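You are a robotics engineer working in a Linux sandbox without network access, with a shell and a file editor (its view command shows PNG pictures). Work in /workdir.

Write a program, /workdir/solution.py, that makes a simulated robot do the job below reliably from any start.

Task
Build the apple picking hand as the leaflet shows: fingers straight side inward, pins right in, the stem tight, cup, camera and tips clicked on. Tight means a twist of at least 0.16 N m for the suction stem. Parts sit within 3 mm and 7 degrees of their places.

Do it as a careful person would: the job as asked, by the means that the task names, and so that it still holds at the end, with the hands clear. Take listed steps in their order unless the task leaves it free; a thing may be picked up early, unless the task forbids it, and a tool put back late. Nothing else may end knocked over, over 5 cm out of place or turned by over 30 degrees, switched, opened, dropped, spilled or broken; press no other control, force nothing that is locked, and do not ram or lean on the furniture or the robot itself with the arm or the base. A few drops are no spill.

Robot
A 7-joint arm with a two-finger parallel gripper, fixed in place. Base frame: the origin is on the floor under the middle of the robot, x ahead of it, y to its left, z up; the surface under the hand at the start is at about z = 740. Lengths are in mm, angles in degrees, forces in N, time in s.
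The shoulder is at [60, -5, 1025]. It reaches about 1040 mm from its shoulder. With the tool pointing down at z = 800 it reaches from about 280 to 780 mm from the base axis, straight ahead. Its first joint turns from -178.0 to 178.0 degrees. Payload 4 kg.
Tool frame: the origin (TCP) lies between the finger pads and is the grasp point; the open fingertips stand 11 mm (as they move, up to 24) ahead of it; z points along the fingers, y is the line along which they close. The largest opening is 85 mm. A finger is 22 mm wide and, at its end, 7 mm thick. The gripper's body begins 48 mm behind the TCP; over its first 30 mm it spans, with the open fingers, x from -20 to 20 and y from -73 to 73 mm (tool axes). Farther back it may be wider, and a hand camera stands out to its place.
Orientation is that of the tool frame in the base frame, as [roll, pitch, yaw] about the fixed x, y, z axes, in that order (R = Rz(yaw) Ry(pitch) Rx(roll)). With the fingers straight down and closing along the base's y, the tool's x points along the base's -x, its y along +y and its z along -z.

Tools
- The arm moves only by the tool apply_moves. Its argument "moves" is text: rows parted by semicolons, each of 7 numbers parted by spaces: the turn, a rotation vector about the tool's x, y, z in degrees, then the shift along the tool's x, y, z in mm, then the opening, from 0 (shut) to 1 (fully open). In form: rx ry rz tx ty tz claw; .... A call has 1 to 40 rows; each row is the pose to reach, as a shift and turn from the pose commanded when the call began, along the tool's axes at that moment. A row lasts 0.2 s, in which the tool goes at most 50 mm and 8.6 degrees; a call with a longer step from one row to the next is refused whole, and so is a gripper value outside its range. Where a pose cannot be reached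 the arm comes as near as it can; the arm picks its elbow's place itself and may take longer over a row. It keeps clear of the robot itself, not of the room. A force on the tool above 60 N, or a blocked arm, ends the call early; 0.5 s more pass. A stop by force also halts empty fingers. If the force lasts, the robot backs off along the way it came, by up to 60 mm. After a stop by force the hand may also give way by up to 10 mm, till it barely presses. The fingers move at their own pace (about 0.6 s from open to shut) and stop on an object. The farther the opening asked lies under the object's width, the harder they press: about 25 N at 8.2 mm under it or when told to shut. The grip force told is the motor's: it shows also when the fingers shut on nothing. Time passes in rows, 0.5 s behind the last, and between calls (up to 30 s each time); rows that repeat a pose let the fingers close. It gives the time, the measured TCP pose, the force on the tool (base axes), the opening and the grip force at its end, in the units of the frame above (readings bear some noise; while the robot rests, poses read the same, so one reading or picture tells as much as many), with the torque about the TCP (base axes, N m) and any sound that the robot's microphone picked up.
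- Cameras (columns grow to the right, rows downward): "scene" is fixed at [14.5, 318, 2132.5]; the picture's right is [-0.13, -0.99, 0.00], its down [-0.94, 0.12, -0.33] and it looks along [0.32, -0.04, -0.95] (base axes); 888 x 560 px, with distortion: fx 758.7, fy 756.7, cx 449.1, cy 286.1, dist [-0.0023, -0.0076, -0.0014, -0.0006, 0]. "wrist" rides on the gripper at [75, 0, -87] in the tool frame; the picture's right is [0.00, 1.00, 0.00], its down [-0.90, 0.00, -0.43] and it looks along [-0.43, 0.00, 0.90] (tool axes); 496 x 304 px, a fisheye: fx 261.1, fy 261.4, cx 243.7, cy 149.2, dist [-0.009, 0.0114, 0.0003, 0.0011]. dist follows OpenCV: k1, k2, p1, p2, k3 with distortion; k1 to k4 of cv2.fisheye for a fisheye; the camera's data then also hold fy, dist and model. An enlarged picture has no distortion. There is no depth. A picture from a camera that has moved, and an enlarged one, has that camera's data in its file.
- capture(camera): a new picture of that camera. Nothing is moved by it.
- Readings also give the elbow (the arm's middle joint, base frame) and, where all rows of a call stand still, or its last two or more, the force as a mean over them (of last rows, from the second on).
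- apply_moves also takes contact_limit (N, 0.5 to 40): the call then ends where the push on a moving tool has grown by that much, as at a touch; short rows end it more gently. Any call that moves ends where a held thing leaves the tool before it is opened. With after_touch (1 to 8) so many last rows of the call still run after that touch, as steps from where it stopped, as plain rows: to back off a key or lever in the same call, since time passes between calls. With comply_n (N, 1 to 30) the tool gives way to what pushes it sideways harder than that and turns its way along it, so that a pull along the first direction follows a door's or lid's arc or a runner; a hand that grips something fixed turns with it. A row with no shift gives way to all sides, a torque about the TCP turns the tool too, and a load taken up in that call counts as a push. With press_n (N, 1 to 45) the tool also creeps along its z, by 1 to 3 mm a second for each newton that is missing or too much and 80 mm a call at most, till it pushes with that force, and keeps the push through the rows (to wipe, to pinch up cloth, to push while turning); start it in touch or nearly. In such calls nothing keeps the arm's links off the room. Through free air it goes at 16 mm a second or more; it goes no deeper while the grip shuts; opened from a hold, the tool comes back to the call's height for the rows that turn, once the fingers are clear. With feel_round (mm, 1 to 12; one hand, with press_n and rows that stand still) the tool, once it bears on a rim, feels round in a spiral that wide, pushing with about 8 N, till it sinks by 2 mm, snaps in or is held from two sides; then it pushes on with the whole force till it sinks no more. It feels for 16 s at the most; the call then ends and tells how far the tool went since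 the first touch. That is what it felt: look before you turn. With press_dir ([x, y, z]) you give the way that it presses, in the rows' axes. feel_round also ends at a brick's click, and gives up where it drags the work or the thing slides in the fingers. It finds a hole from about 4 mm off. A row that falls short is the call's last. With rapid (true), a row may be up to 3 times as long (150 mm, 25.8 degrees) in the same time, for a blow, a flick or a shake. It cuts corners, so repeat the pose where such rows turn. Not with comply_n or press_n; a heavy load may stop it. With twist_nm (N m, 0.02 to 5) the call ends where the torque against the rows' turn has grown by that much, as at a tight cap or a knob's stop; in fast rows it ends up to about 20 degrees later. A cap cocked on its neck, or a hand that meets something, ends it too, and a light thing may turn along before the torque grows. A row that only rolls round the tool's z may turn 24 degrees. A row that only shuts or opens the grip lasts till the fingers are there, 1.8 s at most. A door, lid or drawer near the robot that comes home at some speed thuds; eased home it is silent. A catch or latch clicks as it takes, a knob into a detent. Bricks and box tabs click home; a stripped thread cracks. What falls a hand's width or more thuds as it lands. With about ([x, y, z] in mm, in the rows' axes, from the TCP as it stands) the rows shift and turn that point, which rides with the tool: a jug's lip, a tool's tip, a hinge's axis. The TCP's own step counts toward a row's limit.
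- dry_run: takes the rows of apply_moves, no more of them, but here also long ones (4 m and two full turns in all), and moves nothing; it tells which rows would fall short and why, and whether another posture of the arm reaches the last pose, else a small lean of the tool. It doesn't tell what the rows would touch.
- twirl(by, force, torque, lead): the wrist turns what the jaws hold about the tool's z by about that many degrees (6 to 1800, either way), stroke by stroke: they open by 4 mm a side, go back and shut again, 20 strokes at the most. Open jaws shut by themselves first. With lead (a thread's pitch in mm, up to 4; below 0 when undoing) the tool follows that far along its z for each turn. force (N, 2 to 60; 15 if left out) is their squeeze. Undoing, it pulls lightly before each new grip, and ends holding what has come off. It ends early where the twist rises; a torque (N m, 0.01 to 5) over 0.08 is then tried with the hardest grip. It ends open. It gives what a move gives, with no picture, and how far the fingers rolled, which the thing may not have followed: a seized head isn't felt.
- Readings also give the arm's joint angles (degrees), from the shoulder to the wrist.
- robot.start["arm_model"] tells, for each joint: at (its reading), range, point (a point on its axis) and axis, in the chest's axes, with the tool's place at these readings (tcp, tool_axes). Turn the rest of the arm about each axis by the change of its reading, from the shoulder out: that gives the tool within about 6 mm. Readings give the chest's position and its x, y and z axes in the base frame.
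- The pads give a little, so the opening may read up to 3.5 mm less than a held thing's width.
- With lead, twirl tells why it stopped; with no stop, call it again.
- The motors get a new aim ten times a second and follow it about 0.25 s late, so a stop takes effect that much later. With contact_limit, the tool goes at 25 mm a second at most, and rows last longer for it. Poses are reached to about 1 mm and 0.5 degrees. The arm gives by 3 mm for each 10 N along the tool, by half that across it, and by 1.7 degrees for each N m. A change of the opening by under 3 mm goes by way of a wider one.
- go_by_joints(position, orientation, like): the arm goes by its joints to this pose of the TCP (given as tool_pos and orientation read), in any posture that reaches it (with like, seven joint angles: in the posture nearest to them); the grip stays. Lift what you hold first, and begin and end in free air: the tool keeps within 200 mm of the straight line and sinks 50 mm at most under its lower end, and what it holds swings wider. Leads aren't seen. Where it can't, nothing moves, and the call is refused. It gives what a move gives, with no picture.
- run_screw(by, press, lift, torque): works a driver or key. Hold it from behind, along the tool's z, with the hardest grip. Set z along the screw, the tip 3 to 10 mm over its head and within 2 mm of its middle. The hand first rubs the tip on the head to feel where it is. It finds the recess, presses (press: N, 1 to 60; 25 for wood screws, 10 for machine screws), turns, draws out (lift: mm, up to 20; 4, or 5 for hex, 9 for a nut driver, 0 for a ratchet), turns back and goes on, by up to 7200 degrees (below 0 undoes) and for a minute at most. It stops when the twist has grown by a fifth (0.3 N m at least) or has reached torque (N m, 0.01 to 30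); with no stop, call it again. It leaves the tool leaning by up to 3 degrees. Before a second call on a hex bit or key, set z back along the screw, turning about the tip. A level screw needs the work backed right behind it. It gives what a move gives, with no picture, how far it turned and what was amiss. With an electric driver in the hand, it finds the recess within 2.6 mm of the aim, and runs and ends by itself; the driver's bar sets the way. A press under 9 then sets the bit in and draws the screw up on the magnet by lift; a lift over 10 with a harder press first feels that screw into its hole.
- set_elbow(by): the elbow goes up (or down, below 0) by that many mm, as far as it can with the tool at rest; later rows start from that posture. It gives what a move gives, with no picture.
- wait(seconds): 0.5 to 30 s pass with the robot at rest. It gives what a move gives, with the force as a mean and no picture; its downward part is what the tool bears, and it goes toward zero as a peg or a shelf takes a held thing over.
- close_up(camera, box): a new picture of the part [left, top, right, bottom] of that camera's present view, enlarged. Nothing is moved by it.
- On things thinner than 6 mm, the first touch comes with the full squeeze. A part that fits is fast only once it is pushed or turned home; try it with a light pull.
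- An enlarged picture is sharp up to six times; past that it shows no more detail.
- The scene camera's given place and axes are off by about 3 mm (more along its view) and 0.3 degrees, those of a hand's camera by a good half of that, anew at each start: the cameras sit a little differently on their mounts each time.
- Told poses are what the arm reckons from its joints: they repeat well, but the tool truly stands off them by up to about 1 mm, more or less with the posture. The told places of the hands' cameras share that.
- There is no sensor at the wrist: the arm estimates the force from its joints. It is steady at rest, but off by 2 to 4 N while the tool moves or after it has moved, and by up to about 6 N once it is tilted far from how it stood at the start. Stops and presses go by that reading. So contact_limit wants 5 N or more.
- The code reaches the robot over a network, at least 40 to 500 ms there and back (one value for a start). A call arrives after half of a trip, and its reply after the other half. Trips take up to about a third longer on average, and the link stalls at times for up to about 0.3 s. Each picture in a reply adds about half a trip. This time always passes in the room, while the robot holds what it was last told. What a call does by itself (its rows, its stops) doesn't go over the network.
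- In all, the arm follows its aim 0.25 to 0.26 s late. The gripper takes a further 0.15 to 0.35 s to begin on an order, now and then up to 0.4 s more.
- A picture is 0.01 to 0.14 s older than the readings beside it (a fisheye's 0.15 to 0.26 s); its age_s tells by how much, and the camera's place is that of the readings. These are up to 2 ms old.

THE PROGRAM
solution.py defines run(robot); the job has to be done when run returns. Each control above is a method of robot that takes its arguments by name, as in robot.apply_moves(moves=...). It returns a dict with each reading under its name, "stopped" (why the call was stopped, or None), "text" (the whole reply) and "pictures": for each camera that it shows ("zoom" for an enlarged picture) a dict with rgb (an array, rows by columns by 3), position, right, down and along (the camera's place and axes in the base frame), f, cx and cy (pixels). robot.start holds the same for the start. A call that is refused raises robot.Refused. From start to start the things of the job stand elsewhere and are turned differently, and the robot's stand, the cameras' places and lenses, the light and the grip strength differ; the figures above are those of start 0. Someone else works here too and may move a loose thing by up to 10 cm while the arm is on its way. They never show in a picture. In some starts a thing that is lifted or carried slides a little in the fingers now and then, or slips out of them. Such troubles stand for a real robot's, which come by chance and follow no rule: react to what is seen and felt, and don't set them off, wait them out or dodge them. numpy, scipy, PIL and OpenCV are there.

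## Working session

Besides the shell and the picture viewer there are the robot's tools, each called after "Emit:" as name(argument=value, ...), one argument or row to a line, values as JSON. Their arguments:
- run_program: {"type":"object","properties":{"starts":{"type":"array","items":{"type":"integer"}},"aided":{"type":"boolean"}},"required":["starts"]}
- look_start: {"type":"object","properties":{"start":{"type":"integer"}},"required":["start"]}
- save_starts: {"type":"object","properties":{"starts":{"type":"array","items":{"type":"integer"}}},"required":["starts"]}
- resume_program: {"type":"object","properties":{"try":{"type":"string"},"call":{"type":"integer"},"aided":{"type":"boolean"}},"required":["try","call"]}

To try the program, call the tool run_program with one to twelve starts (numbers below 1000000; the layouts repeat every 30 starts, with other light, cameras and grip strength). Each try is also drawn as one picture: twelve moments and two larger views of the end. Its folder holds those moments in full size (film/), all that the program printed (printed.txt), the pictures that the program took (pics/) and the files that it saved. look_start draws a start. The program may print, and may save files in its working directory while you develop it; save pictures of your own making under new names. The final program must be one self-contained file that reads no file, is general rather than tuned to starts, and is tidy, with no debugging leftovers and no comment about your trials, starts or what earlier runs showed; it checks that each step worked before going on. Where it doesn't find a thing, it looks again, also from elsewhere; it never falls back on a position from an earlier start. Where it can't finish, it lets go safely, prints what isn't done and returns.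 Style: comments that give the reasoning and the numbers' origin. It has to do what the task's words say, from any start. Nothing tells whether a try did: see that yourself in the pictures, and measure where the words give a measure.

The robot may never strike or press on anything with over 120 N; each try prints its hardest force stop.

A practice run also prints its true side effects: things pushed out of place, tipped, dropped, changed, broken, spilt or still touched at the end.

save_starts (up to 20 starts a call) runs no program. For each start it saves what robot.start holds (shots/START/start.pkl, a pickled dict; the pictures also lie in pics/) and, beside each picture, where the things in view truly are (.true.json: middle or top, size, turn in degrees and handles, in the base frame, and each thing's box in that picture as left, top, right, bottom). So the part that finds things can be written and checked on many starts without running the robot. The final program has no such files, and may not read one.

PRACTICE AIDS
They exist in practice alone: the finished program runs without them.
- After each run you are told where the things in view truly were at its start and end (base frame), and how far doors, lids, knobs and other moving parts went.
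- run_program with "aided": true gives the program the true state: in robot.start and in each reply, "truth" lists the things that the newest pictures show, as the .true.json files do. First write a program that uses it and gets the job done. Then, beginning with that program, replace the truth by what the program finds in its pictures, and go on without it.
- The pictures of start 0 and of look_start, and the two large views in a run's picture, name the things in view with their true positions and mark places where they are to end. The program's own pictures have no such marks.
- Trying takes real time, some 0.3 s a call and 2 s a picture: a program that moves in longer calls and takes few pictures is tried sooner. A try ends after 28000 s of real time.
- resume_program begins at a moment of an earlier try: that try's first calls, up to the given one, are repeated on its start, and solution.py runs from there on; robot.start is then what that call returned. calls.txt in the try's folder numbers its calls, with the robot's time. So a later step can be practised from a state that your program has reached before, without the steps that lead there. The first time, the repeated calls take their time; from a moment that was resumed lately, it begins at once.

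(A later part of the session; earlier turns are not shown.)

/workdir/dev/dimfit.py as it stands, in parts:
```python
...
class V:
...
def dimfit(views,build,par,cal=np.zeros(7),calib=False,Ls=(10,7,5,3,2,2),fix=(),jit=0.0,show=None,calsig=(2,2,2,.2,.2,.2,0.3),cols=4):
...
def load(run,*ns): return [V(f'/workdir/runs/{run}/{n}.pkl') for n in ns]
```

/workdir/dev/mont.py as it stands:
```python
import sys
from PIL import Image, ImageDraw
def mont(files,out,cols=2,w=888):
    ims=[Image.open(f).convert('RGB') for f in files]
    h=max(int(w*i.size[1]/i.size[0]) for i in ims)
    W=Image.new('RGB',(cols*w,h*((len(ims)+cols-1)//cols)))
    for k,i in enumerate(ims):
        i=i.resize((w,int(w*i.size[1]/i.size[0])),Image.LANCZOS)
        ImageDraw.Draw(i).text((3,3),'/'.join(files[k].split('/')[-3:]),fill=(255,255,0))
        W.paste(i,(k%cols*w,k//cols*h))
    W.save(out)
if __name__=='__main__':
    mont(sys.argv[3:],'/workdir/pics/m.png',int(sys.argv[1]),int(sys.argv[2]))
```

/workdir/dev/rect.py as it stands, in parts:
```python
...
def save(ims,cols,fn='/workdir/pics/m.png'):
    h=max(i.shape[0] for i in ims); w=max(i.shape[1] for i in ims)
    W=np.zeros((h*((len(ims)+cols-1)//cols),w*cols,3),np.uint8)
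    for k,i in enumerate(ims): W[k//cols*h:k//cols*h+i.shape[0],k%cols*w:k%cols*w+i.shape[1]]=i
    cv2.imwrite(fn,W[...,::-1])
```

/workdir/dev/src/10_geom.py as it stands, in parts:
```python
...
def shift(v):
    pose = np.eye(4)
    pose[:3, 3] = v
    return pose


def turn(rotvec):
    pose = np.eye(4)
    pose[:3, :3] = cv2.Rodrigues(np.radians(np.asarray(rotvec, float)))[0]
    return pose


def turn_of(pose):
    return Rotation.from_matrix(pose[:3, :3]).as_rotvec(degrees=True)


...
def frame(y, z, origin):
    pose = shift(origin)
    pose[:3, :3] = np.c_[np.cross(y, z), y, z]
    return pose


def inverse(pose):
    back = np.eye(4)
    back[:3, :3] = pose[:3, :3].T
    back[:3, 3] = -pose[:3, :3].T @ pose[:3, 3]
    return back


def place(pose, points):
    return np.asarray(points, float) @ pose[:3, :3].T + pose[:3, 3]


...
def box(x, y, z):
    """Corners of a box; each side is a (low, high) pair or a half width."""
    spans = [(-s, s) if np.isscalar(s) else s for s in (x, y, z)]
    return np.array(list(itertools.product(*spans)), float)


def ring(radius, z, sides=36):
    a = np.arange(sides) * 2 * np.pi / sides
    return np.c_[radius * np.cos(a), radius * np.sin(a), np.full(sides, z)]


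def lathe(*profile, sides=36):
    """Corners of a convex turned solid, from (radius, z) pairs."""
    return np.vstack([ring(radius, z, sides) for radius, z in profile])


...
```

View /workdir/pics/m.png

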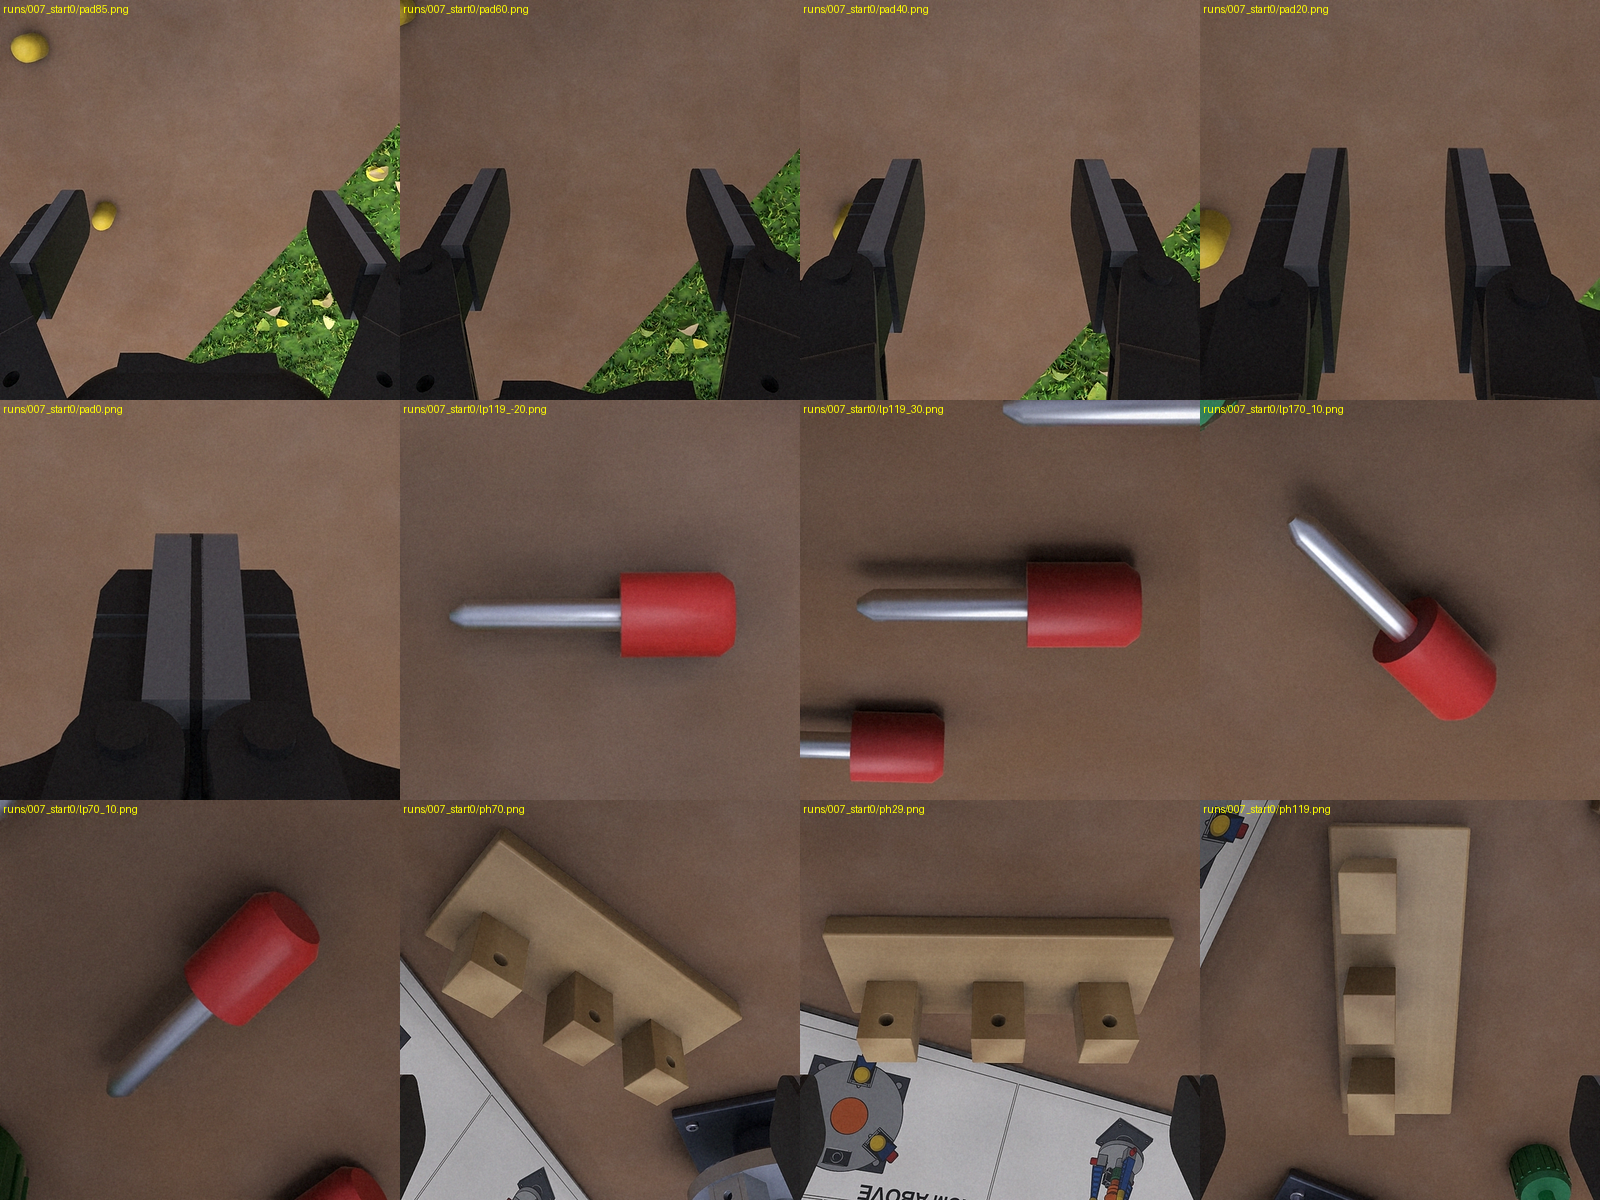

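View /workdir/start0/pics/000_scene.png

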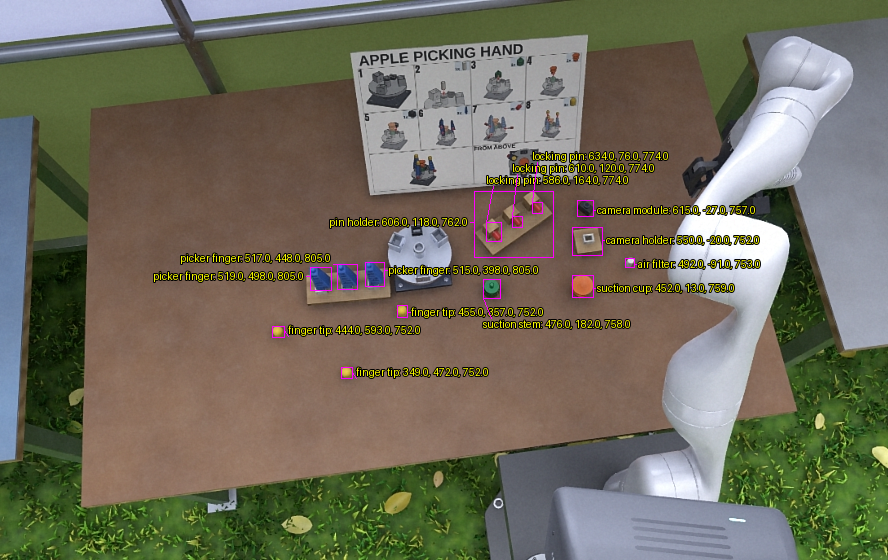

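```bash
cd /workdir/dev && grep -v "^go\|^jgo" ../runs/007_start0/printed.txt | head; cat > f3.py <<'E'
from dimfit import *
R='007_start0'; cal=pickle.load(open('cal0.pkl','rb')); out=[]
def tool(v):
    T=shift(v.c['tp']); T[:3,:3]=v.c['tR']; return T
vs=load(R,'lp119_-20','lp119_30','lp170_10','lp70_10')
def bpin(x,y,z,yaw,p,r,rt,ct,hl,hr,c,c2,L): return shift([x,y,z])@turn(Z*yaw)@turn(Y*p)@shift([0,0,-21.5]),[lathe((rt,0),(r,ct),(r,L-hl)),lathe((hr,L-hl),(hr,L-c),(hr-c2,L))],[],[]
for yaw in (29,):
    r=dimfit(vs,bpin,dict(x=421.5,y=159.5,z=745.5,yaw=yaw,p=-90,r=2.5,rt=.7,ct=3,hl=17,hr=6.5,c=2,c2=1.5,L=43),cal,Ls=(20,14,10,6,4,3,2),jit=.3); out+=r[2][:3]
def br(x,y,z,yaw,a,b,h,x0,x1,w,H,hz,hr):
    so=[box(a,b,(0,h))]+[box((x0,x1),(o-w,o+w),(h,H)) for o in(-50,0,50)]
    return shift([x,y,z])@turn(Z*yaw),so,[(place(shift([x0,o,hz])@turn(Y*90),ring(hr,0)),-X) for o in(-50,0,50)],[]
out+=dimfit(load(R,'ph70','ph29','ph119'),br,dict(x=607,y=116,z=739.3,yaw=28,a=30,b=75,h=11,x0=0,x1=22,w=11,H=44,hz=34,hr=3),cal,Ls=(14,10,6,4,3,2),jit=.3)[2]
def pad(s,w,tip,hx,th,rc,L,rb):
    a=np.radians([0,30,60,90]); o=[(sx*(hx-rc+rc*np.cos(b)),tip-rc+rc*np.sin(b)) for sx in(-1,1) for b in a]+[(hx,tip-L),(-hx,tip-L)]
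    return np.array([(x,s*y,z) for x,z in o for y in(w/2,w/2+th)])
def bp(x,y,w,tip,hx,th,rc,L,rb=0): return shift([x,y,0]),[pad(s,w,tip,hx,th,rc,L,rb) for s in(-1,1)],[],[box(7.5,sorted((s*(w/2+th-.2),s*(w/2+14))),(tip-50,tip-5.5)) for s in (-1,1)]+[box(14,sorted((s*(w/2),s*(w/2+14))),(tip-53,tip-39)) for s in (-1,1)]
for n,w,tip in(('pad85',85,11),('pad60',60,18.5),('pad40',40,22),('pad20',20,24),('pad0',0.2,24)):
    v=load(R,n)[0]; v.T=inverse(tool(v))@v.T
    out+=dimfit([v],bp,dict(x=0,y=0,w=w,tip=tip,hx=11,th=7,rc=6,L=37.5),cal,Ls=(8,6,4,3,2,2))[2]
print(v.T.round(4))
save([cv2.resize(i,(400,400),interpolation=cv2.INTER_AREA) for i in out],4)
E
python3 f3.py
```

```text
60.0
40.0
20.0
0.0
n 544 mad 0.42 {'x': 420.75, 'y': 161.59, 'z': 745.56, 'yaw': 29.39, 'p': -91.43, 'r': 1.49, 'rt': 0.22, 'ct': 2.41, 'hl': 16.99, 'hr': 6.56, 'c': 1.92, 'c2': 1.4, 'L': 43.07} cal [ 0.034  0.051  1.769  0.194  0.086  0.018 -0.16 ]
[[0.05, 0.35, 0.04], [-0.28, -0.12, 0.03], [0.04, -0.1, -0.05], [0.19, -0.12, -0.02]]
n 2933 mad 0.24 {'x': 609.78, 'y': 115.78, 'z': 738.68, 'yaw': 28.34, 'a': 29.91, 'b': 74.68, 'h': 11.94, 'x0': 1.13, 'x1': 22.86, 'w': 11.85, 'H': 44.25, 'hz': 34.69, 'hr': 3.08} cal [ 0.034  0.051  1.769  0.194  0.086  0.018 -0.16 ]
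[[-0.16, -0.16, -0.05], [0.05, -0.06, 0.06], [0.12, 0.22, -0.02]]
n 230 mad 0.1 {'x': 2.49, 'y': -0.89, 'w': 84.71, 'tip': 12.2, 'hx': 12.06, 'th': 4.83, 'rc': 7.39, 'L': 39.41} cal [ 0.034  0.051  1.769  0.194  0.086  0.018 -0.16 ]
n 239 mad 0.09 {'x': 1.27, 'y': -0.75, 'w': 59.68, 'tip': 19.78, 'hx': 10.89, 'th': 6.59, 'rc': 4.84, 'L': 37.18} cal [ 0.034  0.051  1.769  0.194  0.086  0.018 -0.16 ]
n 251 mad 0.11 {'x': 1.46, 'y': -0.66, 'w': 39.77, 'tip': 23.26, 'hx': 10.89, 'th': 6.55, 'rc': 4.98, 'L': 37.19} cal [ 0.034  0.051  1.769  0.194  0.086  0.018 -0.16 ]
n 175 mad 0.12 {'x': 1.15, 'y': -0.7, 'w': 19.94, 'tip': 25.06, 'hx': 10.84, 'th': 6.6, 'rc': 4.62, 'L': 36.96} cal [ 0.034  0.051  1.769  0.194  0.086  0.018 -0.16 ]
n 115 mad 0.15 {'x': 0.96, 'y': 0.06, 'w': 0.12, 'tip': 24.65, 'hx': 11.56, 'th': 6.27, 'rc': 5.54, 'L': 37.5} cal [ 0.034  0.051  1.769  0.194  0.086  0.018 -0.16 ]
[[ 4.00000e-04 -9.02300e-01 -4.31200e-01  7.59098e+01]
 [ 1.00000e+00  1.00000e-03 -1.20000e-03 -3.95300e-01]
 [ 1.50000e-03 -4.31200e-01  9.02300e-01 -8.70008e+01]
 [ 0.00000e+00  0.00000e+00  0.00000e+00  1.00000e+00]]
```

View /workdir/pics/m.png

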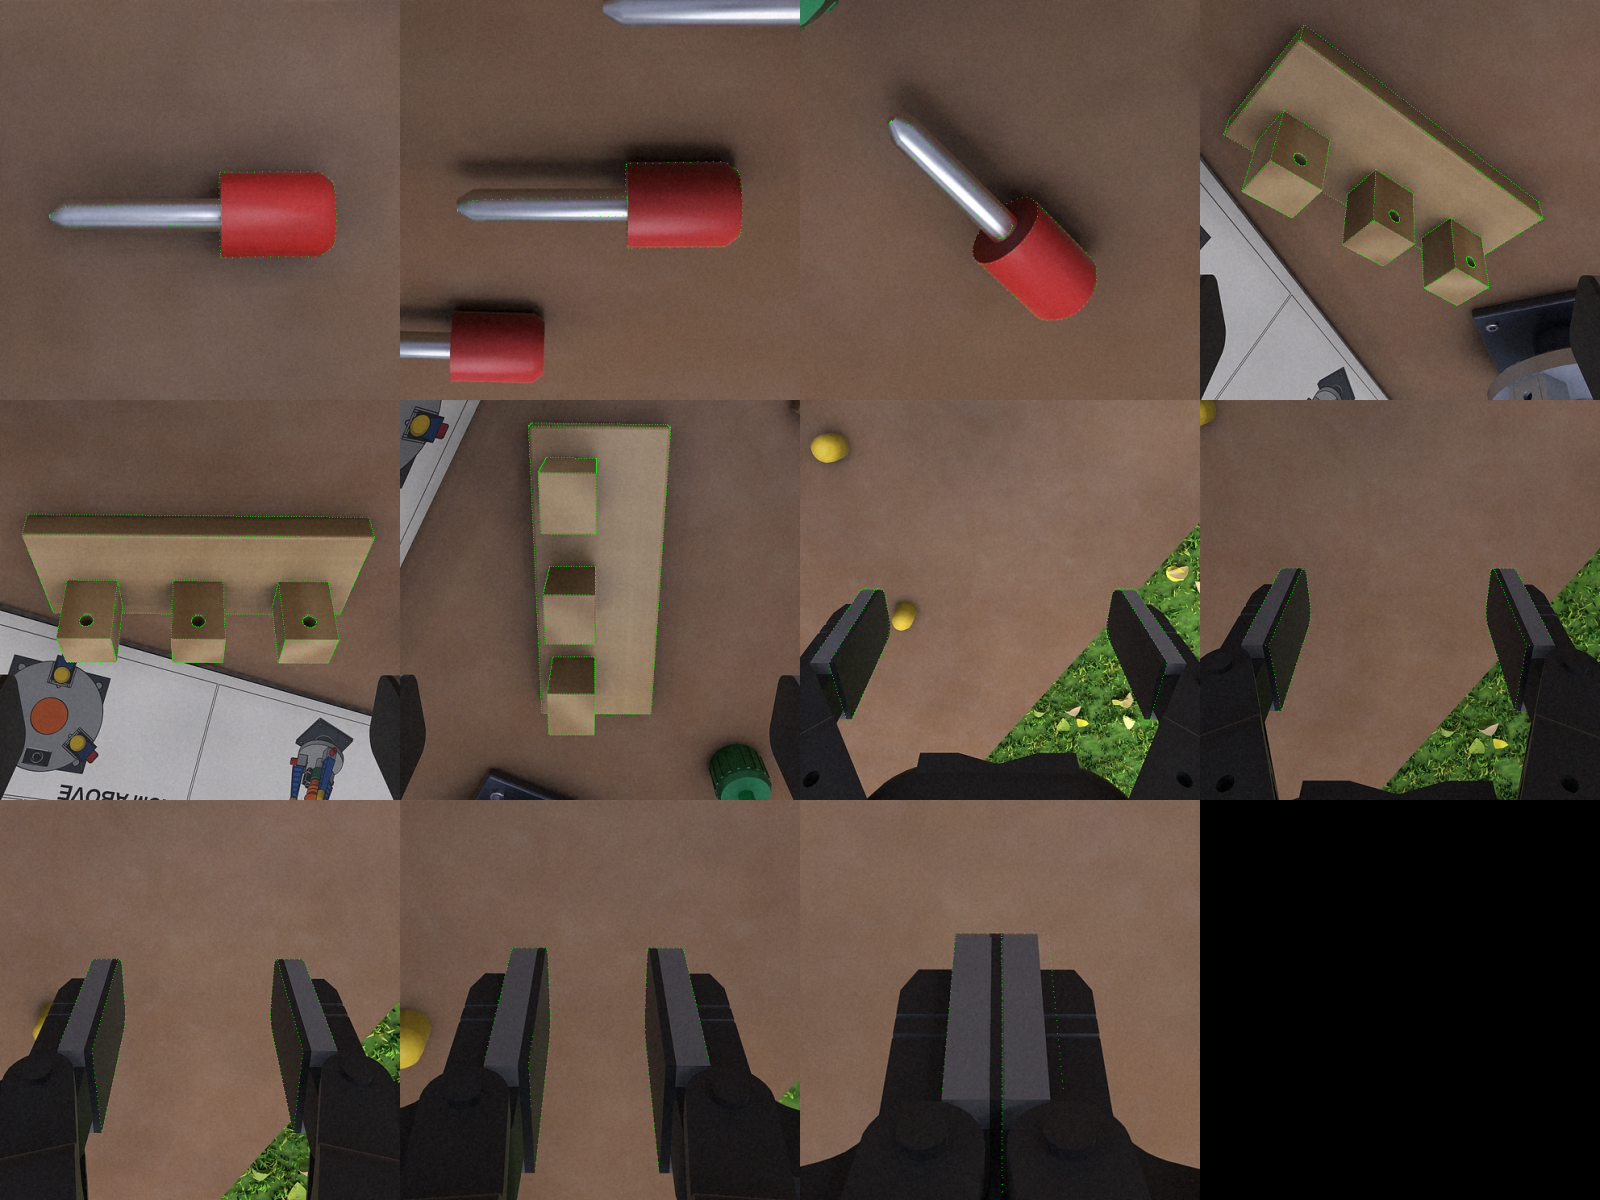

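```bash
cd /workdir/dev && cat > t.py <<'E'
from dimfit import *
import glob,os
def tool(v):
    T=shift(v.c['tp']); T[:3,:3]=v.c['tR']; return T
for f in sorted(glob.glob('../runs/007_start0/*.pkl'))+sorted(glob.glob('../runs/004_start0/palmA*.pkl'))+sorted(glob.glob('../runs/005_start0/h_*.pkl')):
    v=V(f); M=inverse(tool(v))@v.T
    print(os.path.basename(f)[:-4].ljust(12),M[:3,3].round(2),M[:3,2].round(4),M[:3,0].round(4),v.c['tp'],v.c.get('age_s'),[k for k in v.c if k not in('rgb','position','right','down','along','f','cx','cy','tp','tR','q')])
print(v.c['position'],v.c['right'])
E
python3 t.py; tail -12 ../runs/007_start0/calls.txt | cut -c1-200
```

```text
lp119_-20    [ 75.59  -0.56 -86.96] [-0.4317 -0.001   0.902 ] [-6.e-04  1.e+00  8.e-04] [408.4 180.9 812.5] 0.225 ['age_s']
lp119_30     [ 76.2   -0.48 -87.27] [-4.311e-01  1.000e-04  9.023e-01] [-0.e+00  1.e+00 -1.e-04] [437.6 129.6 807.4] 0.194 ['age_s']
lp170_10     [ 7.605e+01  1.000e-02 -8.723e+01] [-4.297e-01 -5.000e-04  9.029e-01] [0.0011 1.     0.0011] [433.3 157.7 815.5] 0.2 ['age_s']
lp70_10      [ 75.43  -1.13 -86.84] [-0.431   0.0012  0.9023] [ 8.e-04  1.e+00 -9.e-04] [415.8 148.8 815.2] 0.227 ['age_s']
pad0         [ 75.91  -0.4  -87.  ] [-0.4312 -0.0012  0.9023] [4.0e-04 1.0e+00 1.5e-03] [330.1 330.  899.8] 0.197 ['age_s']
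pad20        [ 75.91  -0.4  -87.  ] [-0.4312 -0.0012  0.9023] [4.0e-04 1.0e+00 1.5e-03] [330.1 330.  899.8] 0.197 ['age_s']
pad40        [ 76.    -0.35 -87.  ] [-0.4312 -0.0012  0.9023] [4.0e-04 1.0e+00 1.5e-03] [330.1 330.1 899.8] 0.198 ['age_s']
pad60        [ 75.91  -0.4  -87.  ] [-0.4312 -0.0012  0.9023] [4.0e-04 1.0e+00 1.5e-03] [330.1 330.  899.8] 0.199 ['age_s']
pad85        [ 76.1   -0.67 -86.9 ] [-0.431  -0.      0.9024] [5.e-04 1.e+00 3.e-04] [329.6 330.1 900. ] 0.219 ['age_s']
ph119        [ 75.68  -0.77 -87.14] [-4.305e-01 -8.000e-04  9.026e-01] [-1.e-04  1.e+00  8.e-04] [620.5  95.  885.3] 0.197 ['age_s']
ph29         [ 74.34  -0.73 -86.59] [-4.303e-01  8.000e-04  9.027e-01] [ 1.e-04  1.e+00 -8.e-04] [538.5  76.6 856.4] 0.201 ['age_s']
ph70         [ 75.41  -1.1  -86.94] [-0.4307 -0.      0.9025] [1.3e-03 1.0e+00 6.0e-04] [586.2  57.2 870.1] 0.195 ['age_s']
palmA0       [ 74.16  -0.79 -86.77] [-0.4314  0.0012  0.9022] [-6.0e-04  1.0e+00 -1.6e-03] [536.5 305.6 888.5] 0.195 ['age_s']
palmA180     [ 76.     0.38 -86.8 ] [-4.295e-01 -3.000e-04  9.031e-01] [-2.e-04  1.e+00  2.e-04] [558.6 304.8 888.7] 0.207 ['age_s']
palmA270     [ 74.45   0.84 -86.68] [-4.298e-01  6.000e-04  9.029e-01] [-2.e-04  1.e+00 -8.e-04] [547.6 315.8 888.9] 0.21 ['age_s']
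palmA90      [ 75.45  -0.78 -86.91] [-4.312e-01 -1.000e-04  9.022e-01] [1.1e-03 1.0e+00 7.0e-04] [548.1 293.5 888.2] 0.221 ['age_s']
h_cam        [ 75.75   0.43 -86.71] [-4.297e-01 -3.000e-04  9.030e-01] [7.e-04 1.e+00 7.e-04] [597.9 310.7 845.4] 0.224 ['age_s']
h_cup        [ 75.4   -0.88 -86.6 ] [-4.307e-01  3.000e-04  9.025e-01] [ 1.e-04  1.e+00 -2.e-04] [552.  310.4 902.6] 0.225 ['age_s']
h_fil        [ 75.64  -0.89 -87.2 ] [-4.313e-01  2.000e-04  9.022e-01] [1.6e-03 1.0e+00 5.0e-04] [551.5 309.9 869.8] 0.219 ['age_s']
h_fin        [ 74.    -0.43 -86.84] [-0.4303  0.0015  0.9027] [ 3.0e-04  1.0e+00 -1.5e-03] [506.4 309.6 913.9] 0.222 ['age_s']
h_pin        [ 74.47  -0.15 -86.3 ] [-4.314e-01  9.000e-04  9.022e-01] [ 3.e-04  1.e+00 -9.e-04] [440.7 309.3 816.5] 0.197 ['age_s']
h_stem       [ 75.29  -1.26 -87.36] [-4.307e-01  8.000e-04  9.025e-01] [ 1.3e-03  1.0e+00 -2.0e-04] [551.8 309.6 869.4] 0.218 ['age_s']
h_tip        [ 75.53  -0.62 -86.8 ] [-4.300e-01  3.000e-04  9.028e-01] [ 3.e-04  1.e+00 -2.e-04] [505.7 310.  931.9] 0.214 ['age_s']
[ 544.   244.9 1018.7] [-8.658e-01 -5.003e-01  2.000e-04]
93 144.1 s apply_moves
94 144.3 s close_up
95 147.5 s go_by_joints
96 147.7 s close_up
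97 149.4 s apply_moves
98 149.6 s close_up
99 151.1 s apply_moves
100 151.3 s close_up
101 153.0 s apply_moves
102 153.2 s close_up
103 155.0 s apply_moves
104 155.2 s close_up
```

```bash
cd /workdir/dev && cat > t.py <<'E'
from dimfit import *
import glob,os
np.set_printoptions(suppress=True,linewidth=150)
for i in range(15):
    s=pickle.load(open(f'../shots/{i}/start.pkl','rb')); c=s['pictures']['wrist']
    T=shift(s['tool_pos']); T[:3,:3]=Rotation.from_euler('xyz',s['orientation'],degrees=True).as_matrix()
    C=shift(c['position']); C[:3,:3]=np.c_[c['right'],c['down'],c['along']]
    M=inverse(T)@C
    print(i,M[:3,3].round(2),M[:3,2].round(4),M[:3,0].round(4),s['orientation'],c['f'],c['cx'],c['cy'],c['rgb'].shape)
def tool(v):
    T=shift(v.c['tp']); T[:3,:3]=v.c['tR']; return T
A=[];b=[]
fs=[f for r in('003','004','005','007') for f in sorted(glob.glob(f'../runs/{r}_start0/*.pkl'))]
vs=[]
for f in fs:
    try: v=V(f); T=tool(v)
    except Exception as e: continue
    vs.append((f,v,T)); A.append(np.c_[T[:3,:3],np.eye(3)]); b.append(v.T[:3,3]-T[:3,3])
x=np.linalg.lstsq(np.vstack(A),np.concatenate(b),rcond=None)[0]; print(x.round(2))
r=(np.vstack(A)@x-np.concatenate(b)).reshape(-1,3); print(r.std(0),np.abs(r).max(0),len(r))
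E
python3 t.py
```

```text
0 [ 74.05  -0.55 -86.93] [-0.431   0.0021  0.9023] [ 0.0014  1.     -0.0017] [-179.9, 0.1, 180.0] 261.1 243.7 149.2 (304, 496, 3)
1 [ 74.15   1.1  -86.63] [-0.4315 -0.0009  0.9022] [0.001  1.     0.0014] [180.0, 0.1, -180.0] 261.1 243.7 149.2 (304, 496, 3)
2 [ 75.95   0.3  -86.77] [-0.4303 -0.0007  0.9027] [-0.0005  1.      0.0006] [-180.0, -0.1, -180.0] 261.1 243.7 149.2 (304, 496, 3)
3 [ 73.7   0.4 -86.7] [-0.4291 -0.      0.9033] [0.0014 1.     0.0006] [180.0, 0.0, -180.0] 261.1 243.7 149.2 (304, 496, 3)
4 [ 76.1   -0.07 -86.7 ] [-0.4307 -0.0003  0.9024] [-0.0004  1.      0.0001] [180.0, 0.0, -179.9] 261.1 243.7 149.2 (304, 496, 3)
5 [ 76.45  -0.25 -86.93] [-0.4293  0.0009  0.9032] [ 0.0014  1.     -0.0004] [179.9, 0.1, -180.0] 261.1 243.7 149.2 (304, 496, 3)
6 [ 74.9   -0.97 -87.1 ] [-0.4286 -0.0011  0.9036] [-0.0012  1.      0.0007] [180.0, 0.0, -179.9] 261.1 243.7 149.2 (304, 496, 3)
7 [ 75.2  -1.3 -86.9] [-0.4305  0.0024  0.9026] [ 0.0002  1.     -0.0024] [180.0, 0.0, -180.0] 261.1 243.7 149.2 (304, 496, 3)
8 [ 75.7    0.73 -86.8 ] [-0.4301  0.0008  0.9028] [-0.0001  1.     -0.0011] [180.0, 0.0, -179.9] 261.1 243.7 149.2 (304, 496, 3)
9 [ 75.9   0.7 -86.8] [-0.4311  0.0001  0.9023] [0.0017 1.     0.0007] [-180.0, 0.0, -180.0] 261.1 243.7 149.2 (304, 496, 3)
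10 [ 74.2   0.5 -86.6] [-0.4308 -0.0007  0.9025] [-0.0016  1.      0.    ] [180.0, 0.0, 180.0] 261.1 243.7 149.2 (304, 496, 3)
11 [ 74.25   0.62 -86.73] [-0.4295  0.0015  0.9031] [ 0.0016  1.     -0.0009] [179.9, 0.1, 179.9] 261.1 243.7 149.2 (304, 496, 3)
12 [ 76.3   -0.45 -86.94] [-0.4313  0.0002  0.9023] [0.0008 1.     0.0001] [179.9, -0.2, 180.0] 261.1 243.7 149.2 (304, 496, 3)
13 [ 75.5   0.8 -86.7] [-0.4317 -0.001   0.902 ] [0.0003 1.     0.0013] [-180.0, 0.0, -180.0] 261.1 243.7 149.2 (304, 496, 3)
14 [ 74.2  -0.4 -87. ] [-0.4292  0.      0.9033] [-0.0003  1.     -0.0002] [-180.0, 0.0, 180.0] 261.1 243.7 149.2 (304, 496, 3)
[ 68.03 -32.5  175.67 -67.89 -30.44 286.1 ]
[105.73477956  92.49436564 185.07496154] [369.95152473 280.79715215 791.58946856] 74
```

```bash
cd /workdir/dev && cat > t.py <<'E'
from dimfit import *
import glob,os
np.set_printoptions(suppress=True,linewidth=150)
def tool(v):
    T=shift(v.c['tp']); T[:3,:3]=v.c['tR']; return T
A=[];b=[];B=[]
fs=[f for r in('003','004','005','007') for f in sorted(glob.glob(f'../runs/{r}_start0/*.pkl'))]
vs=[]
M0=frame(np.array([-.9026,0,-.4305]),np.array([-.4305,0,.9026]),[75,0,-87])
for f in fs:
    try: v=V(f); T=tool(v)
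    except Exception as e: continue
    if v.rgb.shape[0]!=496: continue
    vs.append((f,v,T)); A.append(np.c_[T[:3,:3],np.eye(3)]); b.append(v.T[:3,3]-T[:3,3]); B.append(turn_of(v.T@inverse(T@M0)))
x=np.linalg.lstsq(np.vstack(A),np.concatenate(b),rcond=None)[0]; print(x.round(2))
r=(np.vstack(A)@x-np.concatenate(b)).reshape(-1,3); print(r.std(0),np.abs(r).max(0),len(r))
x=np.linalg.lstsq(np.vstack(A),np.concatenate(B),rcond=None)[0]; print(x.round(3))
r=(np.vstack(A)@x-np.concatenate(B)).reshape(-1,3); print(r.std(0),np.abs(r).max(0),len(r))
E
python3 t.py; cat f1.py | head -30
```

```text
[ 75.07   0.   -87.27   0.91  -0.4   -0.37]
[0.15470775 0.20895601 0.18966539] [0.38454793 0.60211263 0.60002496] 70
[-0.002  0.011 -0.013  0.056 -0.023  0.012]
[0.03182059 0.03250278 0.03392015] [0.07696434 0.09569096 0.07016539] 70
from dimfit import *
R4='004_start0'
vs=load(R4,*[f'palmA{y}' for y in (0,90,180,270)],*[f'palmB{y}' for y in (45,135,225,315)],'palmT0','palmT60','sockT','neckT','camsock','socktop')
def b1(x,y,z,yaw,R,rn,hn,r0,r1,sw,sh,c0,c1,cw,ch,hz,hr,ri,pw,pz,th):
    so=[lathe((rn,0),(rn,hn))]+[place(turn(Z*a),box((r0,r1),sw,(0,sh))) for a in(60,180,300)]+[box((c0,c1),cw,(0,ch)),box(pw,pw,(740-z,pz)),lathe((R,-th),(R,0),sides=64)]
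    ma=[(ring(ri,hn),Z)]
    for a in (60,180,300):
        for r,s in((r0,-1),(r1,1)):
            T=turn(Z*a)@shift([r,0,hz])@turn(Y*90*s); ma.append((place(T,ring(hr,0,24)),T[:3,2]))
    return shift([x,y,z])@turn(Z*yaw),so,ma,[]
p={'x': 551.91, 'y': 309.63, 'z': 790.13, 'R': 60.05, 'yaw': -0.06, 'rn': 10.51, 'hn': 32.99, 'r0': 34.65, 'r1': 57.48, 'sw': 13.39, 'sh': 24.94, 'c0': 36.59, 'c1': 53.48, 'cw': 10.43, 'ch': 12.03,'hz':10,'hr':3.1,'ri':7.8,'pw':55,'pz':-44,'th':10}
p,cal,ims=dimfit(vs,b1,p,cal=np.array([.15,-.4,2,.1,.1,0,0]),calib=True,Ls=(10,8,8,5,3,2,2))
p,cal,ims=dimfit(vs,b1,p,cal=cal,calib=True,Ls=(4,3,2,2),jit=.3)
pickle.dump(cal,open('cal0.pkl','wb'))
out=ims[8:9]+ims[10:13]
def bt(x,y,z,r,h1,r2,h2,r3,h3,r4,h4): return shift([x,y,z]),[lathe((r,0),(r,h1),(r2,h2),(r3,h3),(r4,h4))],[],[]
out+=dimfit(load(R4,'tipT'),bt,dict(x=349,y=472,z=740,r=9.5,h1=14,r2=8.9,h2=17.5,r3=6.3,h3=21.5,r4=2.4,h4=23.5),cal,fix=('z',))[2]
out+=dimfit(load('003_start0','tip_t35','palm0','palm90','fing_80'),bt,dict(x=455,y=357,z=740,r=9.5,h1=14,r2=8.9,h2=17.5,r3=6.3,h3=21.5,r4=2.4,h4=23.5),cal)[2][:1]
def bf(x,y,z,r,h,c): return shift([x,y,z]),[lathe((r-c,0),(r,c),(r,h-c),(r-c,h))],[],[]
out+=dimfit(load(R4,'filT'),bf,dict(x=492,y=-91,z=740,r=6,h=26,c=1),cal,fix=('z',))[2]
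def bs(x,y,z,r,h1,r2,h2,rs,hs,c): return shift([x,y,z]),[lathe((r,0),(r,h1),(r2,h2)),lathe((rs,h2),(rs,hs-c),(rs-c,hs))],[],[]
out+=dimfit(load(R4,'stemT')+load('003_start0','stem_t35'),bs,dict(x=476,y=182,z=740,r=15.3,h1=21,r2=13.3,h2=24,rs=4,hs=36,c=1.5),cal)[2][:1]
def bc(x,y,z,r0,h0,r1,h1,rw,hw,h2,hw2,R,H): return shift([x,y,z]),[lathe((r0,0),(r0,h0)),lathe((r0,h0),(r1,h1),(rw,hw)),lathe((rw,hw),(r1,h2),(rw,hw2)),lathe((rw,hw2),(R,H))],[],[]
out+=dimfit(load('003_start0','cup_t35'),bc,dict(x=452,y=13,z=740,r0=12,h0=10,r1=17,h1=16,rw=13,hw=20,h2=24,hw2=28,R=20,H=38),cal,fix=('z',))[2]
def rb(a,b,z0,z1,c): return np.vstack([box(a,b-c,(z0+c,z1-c)),box(a-c,b,(z0+c,z1-c)),box(a-c,b-c,(z0,z1))])
def bm(x,y,z,yaw,a,b,z0,z1,c,rl,H,pa,pb): return shift([x,y,z])@turn(Z*yaw),[rb(a,b,z0,z1,c),lathe((rl,z1),(rl,H)),box(pa,pb,(0,z0))],[],[]
out+=dimfit(load(R4,'camT','camT2')+load('003_start0','cam_t35'),bm,dict(x=615,y=-27,z=740,yaw=41,a=14,b=8,z0=10,z1=30,c=1.2,rl=6,H=35,pa=6.5,pb=4.5),cal)[2][:1]
def bF(x,y,z,yaw,tx,ty,th,x0,x1,w0,H,x2,x3,w1,sx,rs,HH):
    so=[]
    for o in(-50,0,50):
```

```bash
cd /workdir/dev
cat > t.py <<'E'
from dimfit import *
import json
np.set_printoptions(suppress=True,linewidth=170)
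for i in range(15):
    s=pickle.load(open(f'../shots/{i}/start.pkl','rb')); c=s['pictures']['scene']
    print(i,s['tool_pos'],np.round(s['joint angles']),np.round(c['position']),round(c['f']),c['rgb'].shape,c.get('model'))
j=json.load(open('../shots/0/pics/000_scene.true.json')); print({k:v for k,v in j.items() if k!='things'}); 
for t in j['things'][:4]: print(t)
print([t['name'] for t in j['things']])
for n in('pad85','pad60','pad0'): v=load('007_start0',n)[0]; print(v.f,v.pp)
E
python3 t.py; ls ../runs/007_start0/pics | head -4; cat ../runs/007_start0/pics/*zoom.json | head -c 700; python3 mont.py 5 320 ../runs/005_start0/h_*.png ../runs/005_start0/d_*.png
```

```text
0 [510.2, -187.7, 1019.1] [   1.   28.   39.   79.  -18.   78. -142.] [  14.  318. 2132.] 759 (560, 888, 3) radial
1 [446.9, 108.2, 1122.8] [-27.  23. -66.  77.  21.  93. 144.] [ 395.  450. 1701.] 558 (560, 888, 3) radial
2 [529.9, -117.8, 1014.4] [  12.   29.   43.   80.  -20.   78. -149.] [ 200.  273. 1725.] 759 (560, 888, 3) radial
3 [441.6, -126.9, 1098.1] [   0.   12.   24.   84.   -5.   85. -156.] [ 195.  295. 1781.] 636 (560, 888, 3) radial
4 [364.0, 280.2, 1045.1] [ 37.  15.  -8.  89.   2.  76. 136.] [ 357.   26. 1796.] 759 (560, 888, 3) radial
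5 [407.6, 294.7, 1016.0] [ 33.  22. -11.  85.   4.  73. 136.] [ 261.   71. 1725.] 759 (560, 888, 3) radial
6 [197.9, 392.1, 1055.4] [ 70.  15.  -1.  87.   0.  78. 109.] [ 202.  321. 1737.] 759 (560, 888, 3) radial
7 [427.4, 318.6, 1061.2] [ 38.  25.  -5.  72.   2.  83. 138.] [ 187. -688. 1720.] 759 (560, 888, 3) radial
8 [174.5, -425.8, 1085.2] [-60.  18.  22.  78.  -7.  85. -98.] [ 287. -243. 1775.] 621 (560, 888, 3) radial
9 [244.6, 285.6, 1116.9] [ 57.   4.   0.  90.   0.  87. 123.] [ 386.  143. 1747.] 674 (560, 888, 3) radial
10 [423.9, -177.8, 1062.4] [  12.   17.   51.   89.  -13.   80. -140.] [ 408.  144. 1677.] 592 (560, 888, 3) radial
11 [459.0, 36.2, 1017.7] [131. -41.  88.  97.  41.  86. 133.] [ 236.  426. 1722.] 583 (560, 888, 3) radial
12 [452.3, 79.4, 1065.9] [-33.  24. -66.  87.  22.  83. 147.] [ 382.  329. 1739.] 606 (560, 888, 3) radial
13 [459.6, 12.7, 1108.9] [-46.  34. -87.  80.  34.  97. 145.] [ 247.  606. 1626.] 759 (560, 888, 3) radial
14 [437.7, -140.6, 1060.2] [  -2.   13.   25.   90.   -6.   78. -153.] [ 244.  110. 1751.] 624 (560, 888, 3) radial
{'time_s': 0.0}
{'name': 'picker finger', 'centre': [519.0, 498.0, 805.0], 'size': [27.0, 22.0, 106.0], 'yaw': -92.0, 'tilt': 0, 'foot_top_z': [752.0, 858.0], 'box': [310, 267, 331, 290]}
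{'name': 'locking pin', 'centre': [586.0, 164.0, 774.0], 'size': [13.0, 13.0, 43.0], 'yaw': -61.0, 'tilt': 94, 'foot_top_z': [766.0, 781.0], 'box': [486, 222, 501, 241]}
{'name': 'picker finger', 'centre': [517.0, 448.0, 805.0], 'size': [27.0, 22.0, 106.0], 'yaw': -92.0, 'tilt': 0, 'foot_top_z': [752.0, 858.0], 'box': [337, 264, 357, 289]}
{'name': 'locking pin', 'centre': [610.0, 120.0, 774.0], 'size': [13.0, 13.0, 43.0], 'yaw': -61.0, 'tilt': 94, 'foot_top_z': [766.0, 781.0], 'box': [512, 216, 522, 227]}
['picker finger', 'locking pin', 'picker finger', 'locking pin', 'picker finger', 'locking pin', 'air filter', 'finger tip', 'finger tip', 'finger tip', 'suction stem', 'suction cup', 'camera module', 'camera holder', 'pin holder']
389.9 [247.1 177.2]
474.4 [247.1 155.2]
1116.4 [246.4  63.8]
081_wrist.json
081_wrist.png
086_zoom.json
086_zoom.png
{"position": [429.0, 144.9, 920.0], "right": [-0.8747, -0.4846, -0.001], "down": [-0.4823, 0.8704, 0.0989], "along": [-0.0471, 0.087, -0.9951], "f": 1409.2, "cx": 246.1, "cy": 249.2, "age_s": 0.225}{"position": [491.3, 33.8, 844.3], "right": [-0.8742, -0.4856, -0.0014], "down": [-0.2737, 0.4903, 0.8274], "along": [-0.4011, 0.7237, -0.5616], "f": 1409.2, "cx": 246.1, "cy": 249.2, "age_s": 0.194}{"position": [522.0, 142.2, 888.2], "right": [-0.1739, -0.9848, 0.0022], "down": [-0.802, 0.1429, 0.58], "along": [-0.5715, 0.0992, -0.8146], "f": 1409.2, "cx": 246.1, "cy": 249.2, "age_s": 0.2}{"position": [386.2, 64.2, 887.3], "right": [-0.9386, 0.3452, 0.0059], "down": [0.2834, 0.7607, 0.584], "alon
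```

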